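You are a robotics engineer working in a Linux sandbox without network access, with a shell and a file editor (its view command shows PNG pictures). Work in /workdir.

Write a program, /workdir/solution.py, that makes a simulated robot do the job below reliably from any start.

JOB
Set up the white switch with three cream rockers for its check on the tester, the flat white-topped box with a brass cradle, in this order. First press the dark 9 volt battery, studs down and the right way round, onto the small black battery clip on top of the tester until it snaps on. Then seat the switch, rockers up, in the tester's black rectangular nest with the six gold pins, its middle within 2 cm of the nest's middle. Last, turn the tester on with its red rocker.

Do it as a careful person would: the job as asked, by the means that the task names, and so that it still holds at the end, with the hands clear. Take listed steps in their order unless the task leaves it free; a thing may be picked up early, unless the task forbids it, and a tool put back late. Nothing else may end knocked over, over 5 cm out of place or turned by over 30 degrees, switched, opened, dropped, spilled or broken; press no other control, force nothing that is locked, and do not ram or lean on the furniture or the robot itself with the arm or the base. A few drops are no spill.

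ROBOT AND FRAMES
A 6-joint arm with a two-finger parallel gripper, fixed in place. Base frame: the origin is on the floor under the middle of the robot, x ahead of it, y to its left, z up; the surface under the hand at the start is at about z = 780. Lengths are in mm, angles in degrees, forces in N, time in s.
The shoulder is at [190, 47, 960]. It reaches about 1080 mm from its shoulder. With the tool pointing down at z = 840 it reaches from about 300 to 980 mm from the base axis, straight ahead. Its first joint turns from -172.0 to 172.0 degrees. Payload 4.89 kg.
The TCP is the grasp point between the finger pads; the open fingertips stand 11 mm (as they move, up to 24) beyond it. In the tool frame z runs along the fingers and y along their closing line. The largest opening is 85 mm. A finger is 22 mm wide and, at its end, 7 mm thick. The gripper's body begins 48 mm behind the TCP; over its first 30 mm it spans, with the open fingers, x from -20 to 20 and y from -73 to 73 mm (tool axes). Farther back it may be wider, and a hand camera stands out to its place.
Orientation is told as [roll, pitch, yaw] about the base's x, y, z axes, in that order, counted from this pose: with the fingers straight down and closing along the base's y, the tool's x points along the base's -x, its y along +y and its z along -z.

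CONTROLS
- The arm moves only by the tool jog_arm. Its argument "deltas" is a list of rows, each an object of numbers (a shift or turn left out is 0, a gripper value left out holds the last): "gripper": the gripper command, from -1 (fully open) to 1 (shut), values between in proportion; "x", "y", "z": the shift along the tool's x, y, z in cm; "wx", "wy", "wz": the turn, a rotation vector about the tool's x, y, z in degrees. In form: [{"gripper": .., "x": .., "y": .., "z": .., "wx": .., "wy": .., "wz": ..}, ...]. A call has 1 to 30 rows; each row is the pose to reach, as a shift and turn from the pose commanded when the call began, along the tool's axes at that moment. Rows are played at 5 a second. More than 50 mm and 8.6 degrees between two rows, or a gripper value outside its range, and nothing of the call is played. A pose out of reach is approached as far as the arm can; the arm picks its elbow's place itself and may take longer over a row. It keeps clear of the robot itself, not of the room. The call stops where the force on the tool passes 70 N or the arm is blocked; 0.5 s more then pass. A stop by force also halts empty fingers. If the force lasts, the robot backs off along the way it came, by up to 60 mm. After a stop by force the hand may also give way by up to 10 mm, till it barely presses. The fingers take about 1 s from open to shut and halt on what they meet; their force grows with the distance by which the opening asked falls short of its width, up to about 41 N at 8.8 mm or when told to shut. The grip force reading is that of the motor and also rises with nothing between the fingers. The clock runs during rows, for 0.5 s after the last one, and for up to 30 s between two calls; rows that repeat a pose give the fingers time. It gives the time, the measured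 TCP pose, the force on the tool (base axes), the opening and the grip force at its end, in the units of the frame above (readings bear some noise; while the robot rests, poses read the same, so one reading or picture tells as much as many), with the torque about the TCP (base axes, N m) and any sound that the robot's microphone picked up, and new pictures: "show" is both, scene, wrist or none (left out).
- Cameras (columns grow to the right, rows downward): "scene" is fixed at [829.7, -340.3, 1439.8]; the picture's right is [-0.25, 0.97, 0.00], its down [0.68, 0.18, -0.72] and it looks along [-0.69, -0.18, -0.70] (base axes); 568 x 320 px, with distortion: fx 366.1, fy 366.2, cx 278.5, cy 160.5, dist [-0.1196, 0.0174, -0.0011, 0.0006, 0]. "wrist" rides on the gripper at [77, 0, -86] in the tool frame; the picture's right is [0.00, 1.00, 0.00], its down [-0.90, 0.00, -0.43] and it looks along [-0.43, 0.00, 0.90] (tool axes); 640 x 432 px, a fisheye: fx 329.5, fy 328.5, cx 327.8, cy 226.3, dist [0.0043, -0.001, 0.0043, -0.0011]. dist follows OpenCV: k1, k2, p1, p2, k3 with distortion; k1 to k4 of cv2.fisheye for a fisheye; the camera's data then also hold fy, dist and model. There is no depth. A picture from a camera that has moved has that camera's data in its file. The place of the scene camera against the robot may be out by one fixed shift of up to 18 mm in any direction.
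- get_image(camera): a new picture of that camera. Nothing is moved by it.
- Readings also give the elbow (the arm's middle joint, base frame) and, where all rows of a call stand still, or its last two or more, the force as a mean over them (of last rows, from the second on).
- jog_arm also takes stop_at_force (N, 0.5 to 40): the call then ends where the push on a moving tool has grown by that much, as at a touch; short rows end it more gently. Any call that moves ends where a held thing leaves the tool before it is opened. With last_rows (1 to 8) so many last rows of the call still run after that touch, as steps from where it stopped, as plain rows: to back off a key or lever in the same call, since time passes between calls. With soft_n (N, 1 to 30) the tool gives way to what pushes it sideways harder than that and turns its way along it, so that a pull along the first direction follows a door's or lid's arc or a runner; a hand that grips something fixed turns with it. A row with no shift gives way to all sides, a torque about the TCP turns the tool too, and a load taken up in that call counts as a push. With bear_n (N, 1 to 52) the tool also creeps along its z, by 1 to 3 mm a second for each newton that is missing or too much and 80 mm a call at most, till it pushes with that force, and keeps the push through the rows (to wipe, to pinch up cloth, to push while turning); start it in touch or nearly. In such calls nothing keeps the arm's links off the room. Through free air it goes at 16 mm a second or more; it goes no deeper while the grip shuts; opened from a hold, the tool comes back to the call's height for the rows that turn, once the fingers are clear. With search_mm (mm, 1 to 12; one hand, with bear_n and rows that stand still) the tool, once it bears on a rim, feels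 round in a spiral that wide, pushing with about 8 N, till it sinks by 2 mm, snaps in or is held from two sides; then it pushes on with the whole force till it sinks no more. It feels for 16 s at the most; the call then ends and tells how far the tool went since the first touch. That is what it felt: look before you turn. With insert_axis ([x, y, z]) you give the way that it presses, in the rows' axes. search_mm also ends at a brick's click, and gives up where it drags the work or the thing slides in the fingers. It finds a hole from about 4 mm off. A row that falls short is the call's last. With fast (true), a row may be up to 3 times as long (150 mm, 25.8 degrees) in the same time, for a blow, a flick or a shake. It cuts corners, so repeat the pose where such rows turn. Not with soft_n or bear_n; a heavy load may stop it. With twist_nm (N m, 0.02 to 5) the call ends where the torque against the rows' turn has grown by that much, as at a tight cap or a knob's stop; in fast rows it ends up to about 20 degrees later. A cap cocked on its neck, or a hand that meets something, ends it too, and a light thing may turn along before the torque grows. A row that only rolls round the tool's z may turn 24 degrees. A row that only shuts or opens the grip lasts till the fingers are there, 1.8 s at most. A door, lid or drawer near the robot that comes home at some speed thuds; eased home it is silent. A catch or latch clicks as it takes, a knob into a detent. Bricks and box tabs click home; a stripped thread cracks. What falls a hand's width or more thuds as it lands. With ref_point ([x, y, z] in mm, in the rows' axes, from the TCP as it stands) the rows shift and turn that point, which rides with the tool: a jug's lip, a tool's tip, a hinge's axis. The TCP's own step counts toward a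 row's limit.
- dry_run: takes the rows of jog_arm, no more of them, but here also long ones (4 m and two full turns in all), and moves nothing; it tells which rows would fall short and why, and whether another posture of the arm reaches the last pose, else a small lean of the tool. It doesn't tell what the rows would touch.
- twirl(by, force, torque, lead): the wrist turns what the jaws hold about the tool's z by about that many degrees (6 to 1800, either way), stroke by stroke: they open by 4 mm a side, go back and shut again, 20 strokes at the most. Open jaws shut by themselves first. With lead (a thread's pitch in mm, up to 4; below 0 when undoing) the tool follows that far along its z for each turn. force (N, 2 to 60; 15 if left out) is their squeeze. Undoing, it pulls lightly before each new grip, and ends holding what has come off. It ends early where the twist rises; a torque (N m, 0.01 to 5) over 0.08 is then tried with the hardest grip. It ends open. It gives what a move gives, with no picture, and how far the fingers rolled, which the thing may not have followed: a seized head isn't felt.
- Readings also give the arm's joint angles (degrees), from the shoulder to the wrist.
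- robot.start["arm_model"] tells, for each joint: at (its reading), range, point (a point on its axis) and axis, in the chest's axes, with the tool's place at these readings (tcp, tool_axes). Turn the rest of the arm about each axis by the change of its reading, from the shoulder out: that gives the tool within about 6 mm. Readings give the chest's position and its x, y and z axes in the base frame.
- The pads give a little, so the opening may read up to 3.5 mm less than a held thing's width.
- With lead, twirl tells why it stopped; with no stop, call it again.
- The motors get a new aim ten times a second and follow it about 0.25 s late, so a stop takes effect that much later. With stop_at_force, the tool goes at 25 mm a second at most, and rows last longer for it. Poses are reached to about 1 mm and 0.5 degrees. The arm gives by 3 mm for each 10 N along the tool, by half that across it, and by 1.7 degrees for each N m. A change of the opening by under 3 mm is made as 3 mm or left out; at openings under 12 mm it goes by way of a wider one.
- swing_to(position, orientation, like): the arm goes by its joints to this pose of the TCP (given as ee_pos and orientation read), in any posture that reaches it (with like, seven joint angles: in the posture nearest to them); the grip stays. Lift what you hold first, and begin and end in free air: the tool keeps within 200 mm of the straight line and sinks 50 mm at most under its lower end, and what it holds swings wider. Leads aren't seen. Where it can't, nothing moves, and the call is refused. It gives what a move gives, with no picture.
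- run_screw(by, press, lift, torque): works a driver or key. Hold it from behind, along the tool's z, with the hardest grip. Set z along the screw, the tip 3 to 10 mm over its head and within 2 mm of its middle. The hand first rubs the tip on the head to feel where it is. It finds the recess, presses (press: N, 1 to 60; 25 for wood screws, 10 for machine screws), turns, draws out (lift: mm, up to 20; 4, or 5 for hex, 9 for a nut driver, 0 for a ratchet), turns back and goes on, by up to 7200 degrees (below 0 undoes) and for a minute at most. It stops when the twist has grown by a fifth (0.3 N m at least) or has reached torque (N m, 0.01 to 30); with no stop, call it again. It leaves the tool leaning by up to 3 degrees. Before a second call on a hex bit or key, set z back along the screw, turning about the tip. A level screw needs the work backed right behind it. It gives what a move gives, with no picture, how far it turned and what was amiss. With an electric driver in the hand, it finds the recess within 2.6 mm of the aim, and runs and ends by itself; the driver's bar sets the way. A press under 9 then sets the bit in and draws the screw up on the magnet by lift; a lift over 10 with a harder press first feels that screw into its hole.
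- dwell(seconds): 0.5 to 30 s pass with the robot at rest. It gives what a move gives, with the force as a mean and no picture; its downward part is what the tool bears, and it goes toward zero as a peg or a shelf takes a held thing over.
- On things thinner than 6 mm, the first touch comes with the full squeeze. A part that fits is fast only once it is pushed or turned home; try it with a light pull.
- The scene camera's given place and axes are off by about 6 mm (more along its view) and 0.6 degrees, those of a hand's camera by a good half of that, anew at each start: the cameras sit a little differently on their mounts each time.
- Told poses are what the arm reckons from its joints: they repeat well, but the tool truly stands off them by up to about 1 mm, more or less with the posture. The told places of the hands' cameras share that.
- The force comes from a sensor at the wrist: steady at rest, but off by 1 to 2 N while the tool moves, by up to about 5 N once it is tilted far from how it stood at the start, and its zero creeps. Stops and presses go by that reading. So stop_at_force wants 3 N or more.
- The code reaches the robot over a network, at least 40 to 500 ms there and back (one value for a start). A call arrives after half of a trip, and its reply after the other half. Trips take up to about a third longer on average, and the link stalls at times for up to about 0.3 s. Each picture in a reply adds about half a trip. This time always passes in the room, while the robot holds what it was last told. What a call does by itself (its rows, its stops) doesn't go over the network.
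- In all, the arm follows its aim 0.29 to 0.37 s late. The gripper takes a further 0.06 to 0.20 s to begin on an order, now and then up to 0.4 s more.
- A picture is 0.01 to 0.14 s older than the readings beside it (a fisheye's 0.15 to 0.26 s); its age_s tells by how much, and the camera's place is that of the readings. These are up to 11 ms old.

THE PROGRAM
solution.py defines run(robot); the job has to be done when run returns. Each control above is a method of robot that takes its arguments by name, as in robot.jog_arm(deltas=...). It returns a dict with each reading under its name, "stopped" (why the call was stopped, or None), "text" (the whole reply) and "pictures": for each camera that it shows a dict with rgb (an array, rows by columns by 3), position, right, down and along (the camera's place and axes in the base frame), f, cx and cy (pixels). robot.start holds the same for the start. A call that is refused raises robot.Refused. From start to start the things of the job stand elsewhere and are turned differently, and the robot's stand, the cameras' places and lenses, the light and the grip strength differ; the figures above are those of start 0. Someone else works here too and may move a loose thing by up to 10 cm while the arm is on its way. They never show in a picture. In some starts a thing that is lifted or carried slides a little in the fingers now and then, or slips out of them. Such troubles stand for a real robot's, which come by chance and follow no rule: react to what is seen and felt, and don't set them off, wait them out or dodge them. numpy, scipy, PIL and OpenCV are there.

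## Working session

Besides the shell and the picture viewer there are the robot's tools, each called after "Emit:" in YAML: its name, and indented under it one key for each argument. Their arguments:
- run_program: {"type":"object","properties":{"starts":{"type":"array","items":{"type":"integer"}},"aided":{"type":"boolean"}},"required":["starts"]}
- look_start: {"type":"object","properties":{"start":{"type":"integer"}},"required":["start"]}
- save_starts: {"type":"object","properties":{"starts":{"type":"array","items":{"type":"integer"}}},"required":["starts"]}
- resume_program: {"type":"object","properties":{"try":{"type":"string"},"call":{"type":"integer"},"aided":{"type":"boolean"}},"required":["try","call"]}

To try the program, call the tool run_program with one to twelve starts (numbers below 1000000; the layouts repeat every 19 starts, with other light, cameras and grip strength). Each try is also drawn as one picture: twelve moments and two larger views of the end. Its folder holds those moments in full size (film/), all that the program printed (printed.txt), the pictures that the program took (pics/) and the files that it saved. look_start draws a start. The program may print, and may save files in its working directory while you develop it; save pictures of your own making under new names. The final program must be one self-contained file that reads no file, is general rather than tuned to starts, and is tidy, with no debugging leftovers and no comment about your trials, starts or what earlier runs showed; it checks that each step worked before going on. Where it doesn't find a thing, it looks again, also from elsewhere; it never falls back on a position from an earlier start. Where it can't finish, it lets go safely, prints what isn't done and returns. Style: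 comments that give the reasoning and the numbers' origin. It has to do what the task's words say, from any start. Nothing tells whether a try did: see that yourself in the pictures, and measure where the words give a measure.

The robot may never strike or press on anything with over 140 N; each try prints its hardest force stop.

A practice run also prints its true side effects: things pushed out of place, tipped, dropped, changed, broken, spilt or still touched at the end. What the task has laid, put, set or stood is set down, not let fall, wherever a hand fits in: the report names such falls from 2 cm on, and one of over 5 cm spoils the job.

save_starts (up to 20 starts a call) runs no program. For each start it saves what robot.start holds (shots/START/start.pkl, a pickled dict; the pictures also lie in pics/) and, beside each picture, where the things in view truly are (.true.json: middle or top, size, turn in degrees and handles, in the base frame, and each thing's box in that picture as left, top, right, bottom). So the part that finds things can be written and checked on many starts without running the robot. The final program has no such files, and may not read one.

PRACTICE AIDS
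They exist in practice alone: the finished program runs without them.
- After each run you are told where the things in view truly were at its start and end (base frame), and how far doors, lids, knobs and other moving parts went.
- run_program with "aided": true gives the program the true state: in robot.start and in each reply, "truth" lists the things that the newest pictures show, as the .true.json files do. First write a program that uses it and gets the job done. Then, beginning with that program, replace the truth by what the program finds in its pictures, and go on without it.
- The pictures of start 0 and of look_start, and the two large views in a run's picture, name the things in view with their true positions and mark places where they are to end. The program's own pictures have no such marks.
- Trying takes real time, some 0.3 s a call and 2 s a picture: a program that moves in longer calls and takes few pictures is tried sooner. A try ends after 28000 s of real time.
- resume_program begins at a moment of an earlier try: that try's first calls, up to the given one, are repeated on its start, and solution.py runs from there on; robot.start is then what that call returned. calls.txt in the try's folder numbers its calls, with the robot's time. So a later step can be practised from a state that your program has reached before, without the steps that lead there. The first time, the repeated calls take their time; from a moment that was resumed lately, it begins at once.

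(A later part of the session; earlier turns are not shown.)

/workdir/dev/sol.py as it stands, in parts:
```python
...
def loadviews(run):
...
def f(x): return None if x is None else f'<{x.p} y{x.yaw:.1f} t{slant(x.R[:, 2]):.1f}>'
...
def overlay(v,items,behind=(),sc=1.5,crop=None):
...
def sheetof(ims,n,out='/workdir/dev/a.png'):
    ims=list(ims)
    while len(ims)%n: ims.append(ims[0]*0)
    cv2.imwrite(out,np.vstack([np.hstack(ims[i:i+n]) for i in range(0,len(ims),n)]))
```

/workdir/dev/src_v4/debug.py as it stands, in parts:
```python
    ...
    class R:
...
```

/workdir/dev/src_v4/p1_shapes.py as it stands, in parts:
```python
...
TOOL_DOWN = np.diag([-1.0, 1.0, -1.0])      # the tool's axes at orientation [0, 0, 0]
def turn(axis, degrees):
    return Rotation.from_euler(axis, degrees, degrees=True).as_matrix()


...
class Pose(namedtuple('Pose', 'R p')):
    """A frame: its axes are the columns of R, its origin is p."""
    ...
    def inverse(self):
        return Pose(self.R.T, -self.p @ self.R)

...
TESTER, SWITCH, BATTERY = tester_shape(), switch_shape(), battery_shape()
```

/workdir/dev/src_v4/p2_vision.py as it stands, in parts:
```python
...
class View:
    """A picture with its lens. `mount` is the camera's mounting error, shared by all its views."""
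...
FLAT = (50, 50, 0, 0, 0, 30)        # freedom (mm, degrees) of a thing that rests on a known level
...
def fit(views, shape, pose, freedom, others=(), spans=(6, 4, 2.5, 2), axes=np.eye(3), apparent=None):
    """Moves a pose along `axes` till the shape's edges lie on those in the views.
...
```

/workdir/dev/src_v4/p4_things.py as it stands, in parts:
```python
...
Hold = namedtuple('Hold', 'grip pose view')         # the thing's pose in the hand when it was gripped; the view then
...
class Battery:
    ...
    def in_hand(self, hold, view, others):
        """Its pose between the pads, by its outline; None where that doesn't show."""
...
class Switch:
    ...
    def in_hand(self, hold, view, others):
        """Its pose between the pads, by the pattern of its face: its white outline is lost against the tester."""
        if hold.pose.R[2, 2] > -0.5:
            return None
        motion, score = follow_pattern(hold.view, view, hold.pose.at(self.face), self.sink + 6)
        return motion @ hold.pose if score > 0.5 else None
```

```bash
cd /workdir/dev && cp clean_v5.py ../solution.py; grep -v track_tester ../runs/035_start42/dbg.txt | sed -e 's/  */ /g' | cut -c1-230 | sed -n 8,75p; cat sol.py
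```

```text
 69.9 find switch -> None <[ 322.1 -675.6 803.5] y-3.4 t0.0>TRUE [323.0, -675.0, 792.0] y177.0 t0 [780.0, 805.0] [16.9s]
 96.0 judge [0.75, 0.35, 0.33, 0.3, 0.23, 0.3, 0.71] <[ 249.1 -530.6 804.7] y1.3 t0.0>
 96.0 inspect battery [ 256.6 -526.1 804.7] None -> <[ 249.1 -530.6 804.7] y1.3 t0.0> v8 [10.3s]
 96.0 find battery -> None <[ 249.1 -530.6 804.7] y1.3 t0.0>TRUE [250.0, -530.0, 803.0] y180.0 t0 [780.0, 827.0] [18.2s]
 96.0 plan battery -> Plan(w26.0 tcp[ 0. 0. 11.9] a[ 0. 0. -1.] goal<[ 450.7 -359.6 844. ] y76.1 t0.0> h873) 
112.2 pick battery grip26.0 -> True w26.4 f27.8 
118.3 carry <[ 450.7 -359.6 844. ] y76.1 t0.0> 872.80 -> True 
118.3 in_hand view11 -> <[ 0.8 -0.4 15.2] y90.0 t180.0> moved <[-0.4 0.5 -3.6] y-0.0 t0.0> world <[ 450. -359.2 868.4] y76.1 t0.1> TRUE [451.0, -359.0, 867.0] y-104.0 t0 [844.0, 890.0] 
121.5 in_hand view12 -> <[ 0.6 -1. 15. ] y90.0 t180.0> moved <[-1. 0.2 -3.4] y-0.0 t0.0> world <[ 450. -361.6 854.2] y76.1 t0.2> TRUE [451.0, -360.0, 853.0] y-104.0 t0 [830.0, 876.0] 
127.7 jog {'stop_at_force': 4} [450.5, -359.9, 859.9] F [0.1, 0.1, -0.2] w 26.0 stopped in row 7: the force on the tool changed by as much a 
127.7 land <[ 450.4 -359.9 859. ] y166.2 t180.0> 0 -> 0.89 
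127.7 set_down battery <[ 450.7 -359.6 844. ] y76.1 t0.0> -> True 
131.2 move battery -> True 
138.3 judge [0.96] <[ 450. -360. 844.5] y76.7 t0.0>
138.3 inspect battery [ 449.6 -360.8 844. ] <[ 449.6 -360.8 844. ] y76.2 t0.0> -> <[ 450. -360. 844.5] y76.7 t0.0> v14 
138.3 find battery -> None <[ 450. -360. 844.5] y76.7 t0.0>TRUE [451.0, -359.0, 843.0] y-104.0 t0 [820.0, 867.0] 
138.3 sits_in battery <[87.1 41.2 28. ] y0.0 t0.0> 1.80 4 -> True 
146.9 jog {'stop_at_force': 4} [451.3, -359.3, 890.5] F [0.1, -0.3, 0.3] w 0.0 stopped in row 8: the force on the tool changed by as much a 
146.9 touch [ 450. -360. 866.3] 76.34 -> True 
149.1 jog {'bear_n': 5} [451.6, -359.3, 890.5] F [-0.05, 0.96, 4.83] w 0.0 
150.6 press_battery -> wrong 
150.6 plan battery -> Plan(w26.0 tcp[ 0. 0. 11.9] a[ 0. 0. -1.] goal<[ 450.5 -359.4 844. ] y-103.8 t0.0> h871) 
163.7 pick battery grip26.0 -> True w26.0 f28.2 
173.1 carry <[ 450.5 -359.4 844. ] y-103.8 t0.0> 871.47 -> True 
173.1 in_hand view18 -> <[-0.2 -0.2 11.8] y-90.0 t180.0> moved <[ 0.2 -0.1 -0.3] y0.0 t0.0> world <[ 450. -359.9 871.7] y-103.7 t0.3> TRUE [451.0, -359.0, 871.0] y76.0 t0 [847.0, 894.0] 
176.4 in_hand view19 -> <[-0.3 0.4 11.9] y-90.0 t180.0> moved <[-0.4 0. -0.3] y0.0 t0.0> world <[ 452.9 -360.1 854. ] y-104.3 t0.2> TRUE [453.0, -360.0, 853.0] y76.0 t0 [830.0, 876.0] 
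182.8 jog {'stop_at_force': 4} [451.6, -361.8, 856.1] F [0.0, 0.7, 0.8] w 26.0 stopped in row 7: the force on the tool changed by as much a 
182.8 land <[ 451.5 -361.7 855.9] y165.8 t180.0> 0 -> 0.25 
182.8 set_down battery <[ 450.5 -359.4 844. ] y-103.8 t0.0> -> True 
186.3 move battery -> True 
193.3 judge [0.86] <[ 452.7 -363. 844.6] y-102.5 t3.3>
193.3 inspect battery [ 451.9 -361.4 844. ] <[ 451.9 -361.4 844. ] y-104.2 t0.0> -> <[ 452.7 -363. 844.6] y-102.5 t3.3> v21 
193.3 find battery -> None <[ 452.7 -363. 844.6] y-102.5 t3.3>TRUE [453.0, -362.0, 843.0] y76.0 t3 [819.0, 867.0] 
193.3 sits_in battery <[87.1 41.2 28. ] y0.0 t0.0> 1.80 4 -> False 
193.3 plan battery -> Plan(w26.0 tcp[ 0. 0. 11.9] a[ 0. 0. -1.] goal<[ 449.6 -360.7 844. ] y-103.6 t0.0> h872) 
208.5 pick battery grip26.0 -> True w26.0 f27.3 
212.3 carry <[ 449.6 -360.7 844. ] y-103.6 t0.0> 871.63 -> True 
212.3 in_hand view24 -> <[-0.1 -0. 11.2] y-90.0 t180.0> moved <[0. 0.1 0.3] y0.0 t0.0> world <[ 450.2 -360.7 872.4] y-103.1 t0.4> TRUE [451.0, -360.0, 871.0] y77.0 t1 [847.0, 894.0] 
215.5 in_hand view25 -> <[ 0.3 -0.4 10.8] y-90.0 t180.0> moved <[ 0.4 -0.2 0.7] y-0.0 t0.0> world <[ 449. -361.1 854.3] y-104.1 t0.2> TRUE [450.0, -361.0, 852.0] y76.0 t1 [829.0, 876.0] 
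223.0 jog {'stop_at_force': 4} [449.7, -360.3, 855.4] F [0.6, 0.3, 0.7] w 26.0 stopped in row 6: the force on the tool changed by as much a 
223.0 land <[ 449.9 -360.5 854.8] y166.2 t180.0> 0 -> 0.57 
223.0 set_down battery <[ 449.6 -360.7 844. ] y-103.6 t0.0> -> True 
226.3 move battery -> True 
234.9 judge [0.95] <[ 449.5 -361. 843.4] y-103.3 t0.0>
234.9 inspect battery [ 449.6 -360.8 844. ] <[ 449.6 -360.8 844. ] y-103.8 t0.0> -> <[ 449.5 -361. 843.4] y-103.3 t0.0> v27 
234.9 find battery -> None <[ 449.5 -361. 843.4] y-103.3 t0.0>TRUE [450.0, -360.0, 843.0] y76.0 t0 [819.0, 866.0] 
234.9 sits_in battery <[87.1 41.2 28. ] y0.0 t0.0> 1.80 4 -> True 
243.4 jog {'stop_at_force': 4} [450.2, -359.6, 889.4] F [0.2, 0.3, 0.9] w 0.0 stopped in row 7: the force on the tool changed by as much a 
243.4 touch [ 449.5 -361. 865.2] 76.53 -> True 
245.7 jog {'bear_n': 5} [450.4, -359.8, 889.3] F [0.12, 0.74, 4.52] w 0.0 
247.9 jog {'bear_n': 10} [450.5, -359.6, 889.2] F [0.16, 0.76, 9.15] w 0.0 
250.2 jog {'bear_n': 17} [450.5, -359.6, 888.5] F [-1.04, 2.73, 15.65] w 0.0 HEARD snap 
252.5 jog {'bear_n': 5} [450.6, -359.6, 888.5] F [-0.41, 1.66, 6.79] w 0.0 
254.0 press_battery -> on 
262.4 judge [0.91, 0.88] <[ 322.3 -675.7 803.5] y-3.5 t0.0>
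262.4 inspect switch [ 322.1 -675.6 803.5] <[ 322.1 -675.6 803.5] y-3.4 t0.0> -> <[ 322.3 -675.7 803.5] y-3.5 t0.0> v30 
262.4 find switch -> None <[ 322.3 -675.7 803.5] y-3.5 t0.0>TRUE [323.0, -675.0, 792.0] y177.0 t0 [780.0, 805.0] 
262.4 plan switch -> Plan(w58.0 tcp[ 0. 26. 2.6] a[ 0. 0. -1.] goal<[ 445.5 -520.1 839.5] y76.4 t0.0> h894) 
278.9 pick switch grip58.0 -> True w57.6 f27.9 
285.3 carry <[ 445.5 -520.1 839.5] y76.4 t0.0> 893.68 -> True 
285.3 pattern 0.94
285.3 in_hand view33 -> <[-26.5 0. 3. ] y90.0 t179.9> moved <[ 0. -0.6 -0.5] y0.0 t0.1> world <[ 445.6 -519.9 892.8] y76.4 t0.2> TRUE [446.0, -519.0, 882.0] y-103.0 t0 [869.0, 895.0] 
290.0 pattern 0.94
290.0 in_hand view34 -> <[-26.3 0. 3. ] y90.0 t179.9> moved <[ 0. -0.4 -0.5] y0.0 t0.1> world <[ 445. -521.2 858.3] y76.3 t0.1> TRUE [445.0, -521.0, 848.0] y-103.0 t0 [835.0, 860.0] 
296.4 jog {'stop_at_force': 4} [419.2, -514.6, 856.2] F [0.5, 0.2, 0.5] w 57.6 stopped in row 4: the force on the tool changed by as much a 
303.5 jog {'bear_n': 6, 'search_mm': 3} [419.5, -513.8, 842.3] F [0.67, 0.41, 4.11] w 57.6 stopped in row 3: it sank and bears again, or is held from t 
303.5 land <[ 419. -514.4 842.6] y166.2 t179.9> 2 -> -0.25 
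303.5 set_down switch <[ 445.5 -520.1 839.5] y76.4 t0.0> -> True [2.2s]
import pickle, time, glob, sys
exec(''.join(open(f).read() for f in sorted(glob.glob('/workdir/dev/src/p*.py'))))
np.set_printoptions(precision=1,suppress=True,linewidth=160)
B,S,TE='9 volt battery','white triple switch','continuity tester'
def loadviews(run):
    out=[]
    fh=open(glob.glob(f'/workdir/runs/{run}/views.pkl' if '_' in run else f'/workdir/runs/{run}*/views.pkl')[0],'rb'); L=[]
    try:
        while 1:
            d=pickle.load(fh); L+=d if isinstance(d,list) else [d]
    except EOFError: pass
    for d in L:
        pic={**d['pic'],'rgb':cv2.imdecode(d['pic']['rgb'],1)}
        v=View(pic,d['reading'],d['mount']); v.poses={{B:BATTERY,S:SWITCH,TE:TESTER}[n]:Pose(*p) for n,p in d['poses'].items()}; v.truth=d['truth']; v.clock=d['reading']['clock']
        out.append(v)
    return out
def f(x): return None if x is None else f'<{x.p} y{x.yaw:.1f} t{slant(x.R[:, 2]):.1f}>'
class Fake:
    Refused=Exception
    def __init__(s,n=1): s.start=pickle.load(open(f'/workdir/shots/{n}/start.pkl','rb'))
    def dry_run(s,**k): return {'text':''}
def overlay(v,items,behind=(),sc=1.5,crop=None):
    im=v.rgb[...,::-1].copy()
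    im=cv2.resize(im,None,fx=sc,fy=sc,interpolation=cv2.INTER_CUBIC)
    for sh,p in items:
        u,px,n,o=find_edges(v,sh,p,behind,2.5)
        for q,k in zip(px,o): cv2.circle(im,tuple(((q+.5)*sc-.5).round().astype(int)),1,(0,255,0) if abs(k)<1.2 else (0,0,255),-1)
    if crop:
        u,w=((v.pixels(items[-1][1].p)+.5)*sc).astype(int); im=cv2.copyMakeBorder(im,*[crop]*4,0); u=np.clip(u,0,im.shape[1]-2*crop); w=np.clip(w,0,im.shape[0]-2*crop); im=im[w:w+2*crop,u:u+2*crop]
    return im
def sheetof(ims,n,out='/workdir/dev/a.png'):
    ims=list(ims)
    while len(ims)%n: ims.append(ims[0]*0)
    cv2.imwrite(out,np.vstack([np.hstack(ims[i:i+n]) for i in range(0,len(ims),n)]))
```

```bash
cd /workdir/dev && cat > v1.py <<'EOF'
from sol import *
import json
V=loadviews('035_start42')
rel=V[11].tool.inverse()@V[11].told; mount=V[11].mount
def load(n,opening=26.):
    b=f'/workdir/runs/034_start42/pics/{n:03d}_wrist'
    j=json.load(open(b+'.json')); j['rgb']=cv2.imread(b+'.png')[...,::-1]
    told=Pose(np.array([j[k] for k in('right','down','along')]).T,np.array(j['position']))
    tool=told@rel.inverse()
    o=Rotation.from_matrix(tool.R@TOOL_DOWN).as_euler('xyz',degrees=True)
    return View(j,dict(ee_pos=tool.p,orientation=o,gripper_width=opening),mount)
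tester=V[11].poses[TESTER]
if __name__=='__main__':
  b=Battery(); ims=[]
  for h,ns in((92,(92,97,102,104,110,112,126,130)),(157,(157,162,168,171))):
    hv=load(h)
    start=Pose(turn('z',hv.tool.yaw+90),np.r_[hv.tool.p[:2],844.5])
    hold=Hold(None,hv.tool.inverse()@start,hv)
    print('hold',f(hold.pose))
    for n in ns:
        v=load(n); t=fit([v],TESTER,tester,FLAT)[0]
        r=b.in_hand(hold,v,[(TESTER,t)])
        print(n,'tool',v.tool.p,'held',f(r),'world',f(v.tool@r) if r else None)
        ims.append(overlay(v,[(BATTERY,v.tool@(r or hold.pose))],[(TESTER,t)],sc=2,crop=150))
  sheetof(ims,4)
EOF
python v1.py
```

```text
hold <[-0.  -0.1 11.7] y-90.0 t179.6>
92 tool [ 449.8 -361.1  856.2] held <[ 0.6 -0.4 11.7] y-90.0 t179.6> world <[ 450.5 -361.   844.5] y75.7 t0.0>
97 tool [ 450.8 -358.8  883.6] held <[ 3.9 -0.3 35.6] y-90.0 t179.6> world <[ 446.8 -358.4  848. ] y-104.1 t0.7>
102 tool [ 455.9 -362.3  893.7] held <[ 5.7 -0.1 32.4] y-90.0 t179.6> world <[ 450.2 -360.9  861.3] y-103.6 t0.2>
104 tool [ 454.3 -362.1  887.1] held <[ 5.8 -0.1 32.4] y-90.0 t179.6> world <[ 448.7 -360.9  854.7] y-103.6 t0.6>
110 tool [ 455.  -361.6  893.5] held <[ 5.  -0.2 35.8] y-90.0 t179.6> world <[ 449.9 -360.4  857.7] y-103.6 t0.2>
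112 tool [ 455.7 -363.4  885.9] held <[ 6.9 -0.1 31.8] y-90.0 t179.6> world <[ 449.3 -361.9  854. ] y-103.6 t0.7>
126 tool [ 456.5 -362.2  893.9] held <[ 4.1 -0.2 38.5] y-90.0 t179.6> world <[ 452.4 -361.4  855.4] y-103.6 t0.4>
130 tool [ 456.9 -362.6  895. ] held <[ 2.5 -0.3 39.5] y-90.0 t179.6> world <[ 454.3 -362.4  855.6] y-103.6 t0.4>
hold <[ 0.1 -0.1 16.6] y-90.0 t179.4>
157 tool [ 450.1 -361.1  861.1] held <[ 0.3 -0.4 17.6] y-90.0 t179.4> world <[ 450.4 -360.9  843.5] y75.9 t0.0>
162 tool [ 450.9 -359.8  888.7] held <[ 0.8 -0.3 20.7] y-90.0 t179.4> world <[ 450. -360.  868.] y-103.6 t0.7>
168 tool [ 450.8 -360.4  883.6] held <[ 0.8 -0.4 20.8] y-90.0 t179.4> world <[ 449.9 -360.5  862.8] y-103.6 t0.6>
171 tool [ 450.8 -360.5  874.9] held <[ 0.6 -0.6 21. ] y-90.0 t179.4> world <[ 450.1 -361.1  853.9] y-103.6 t0.7>
```

View /workdir/dev/a.png

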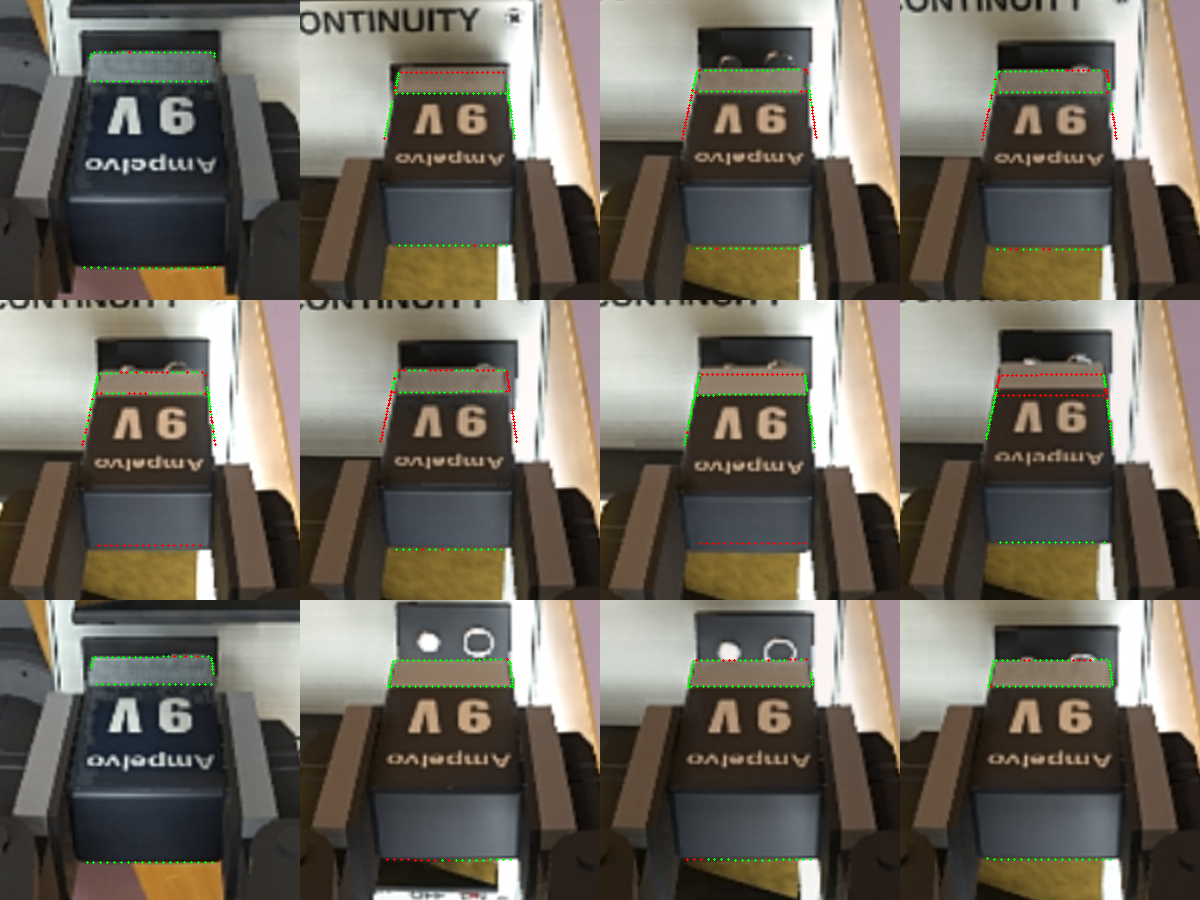

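```bash
cd /workdir && cmp solution.py runs/034_start39/solution.py && echo "clean file in place"
```

```text
clean file in place
```

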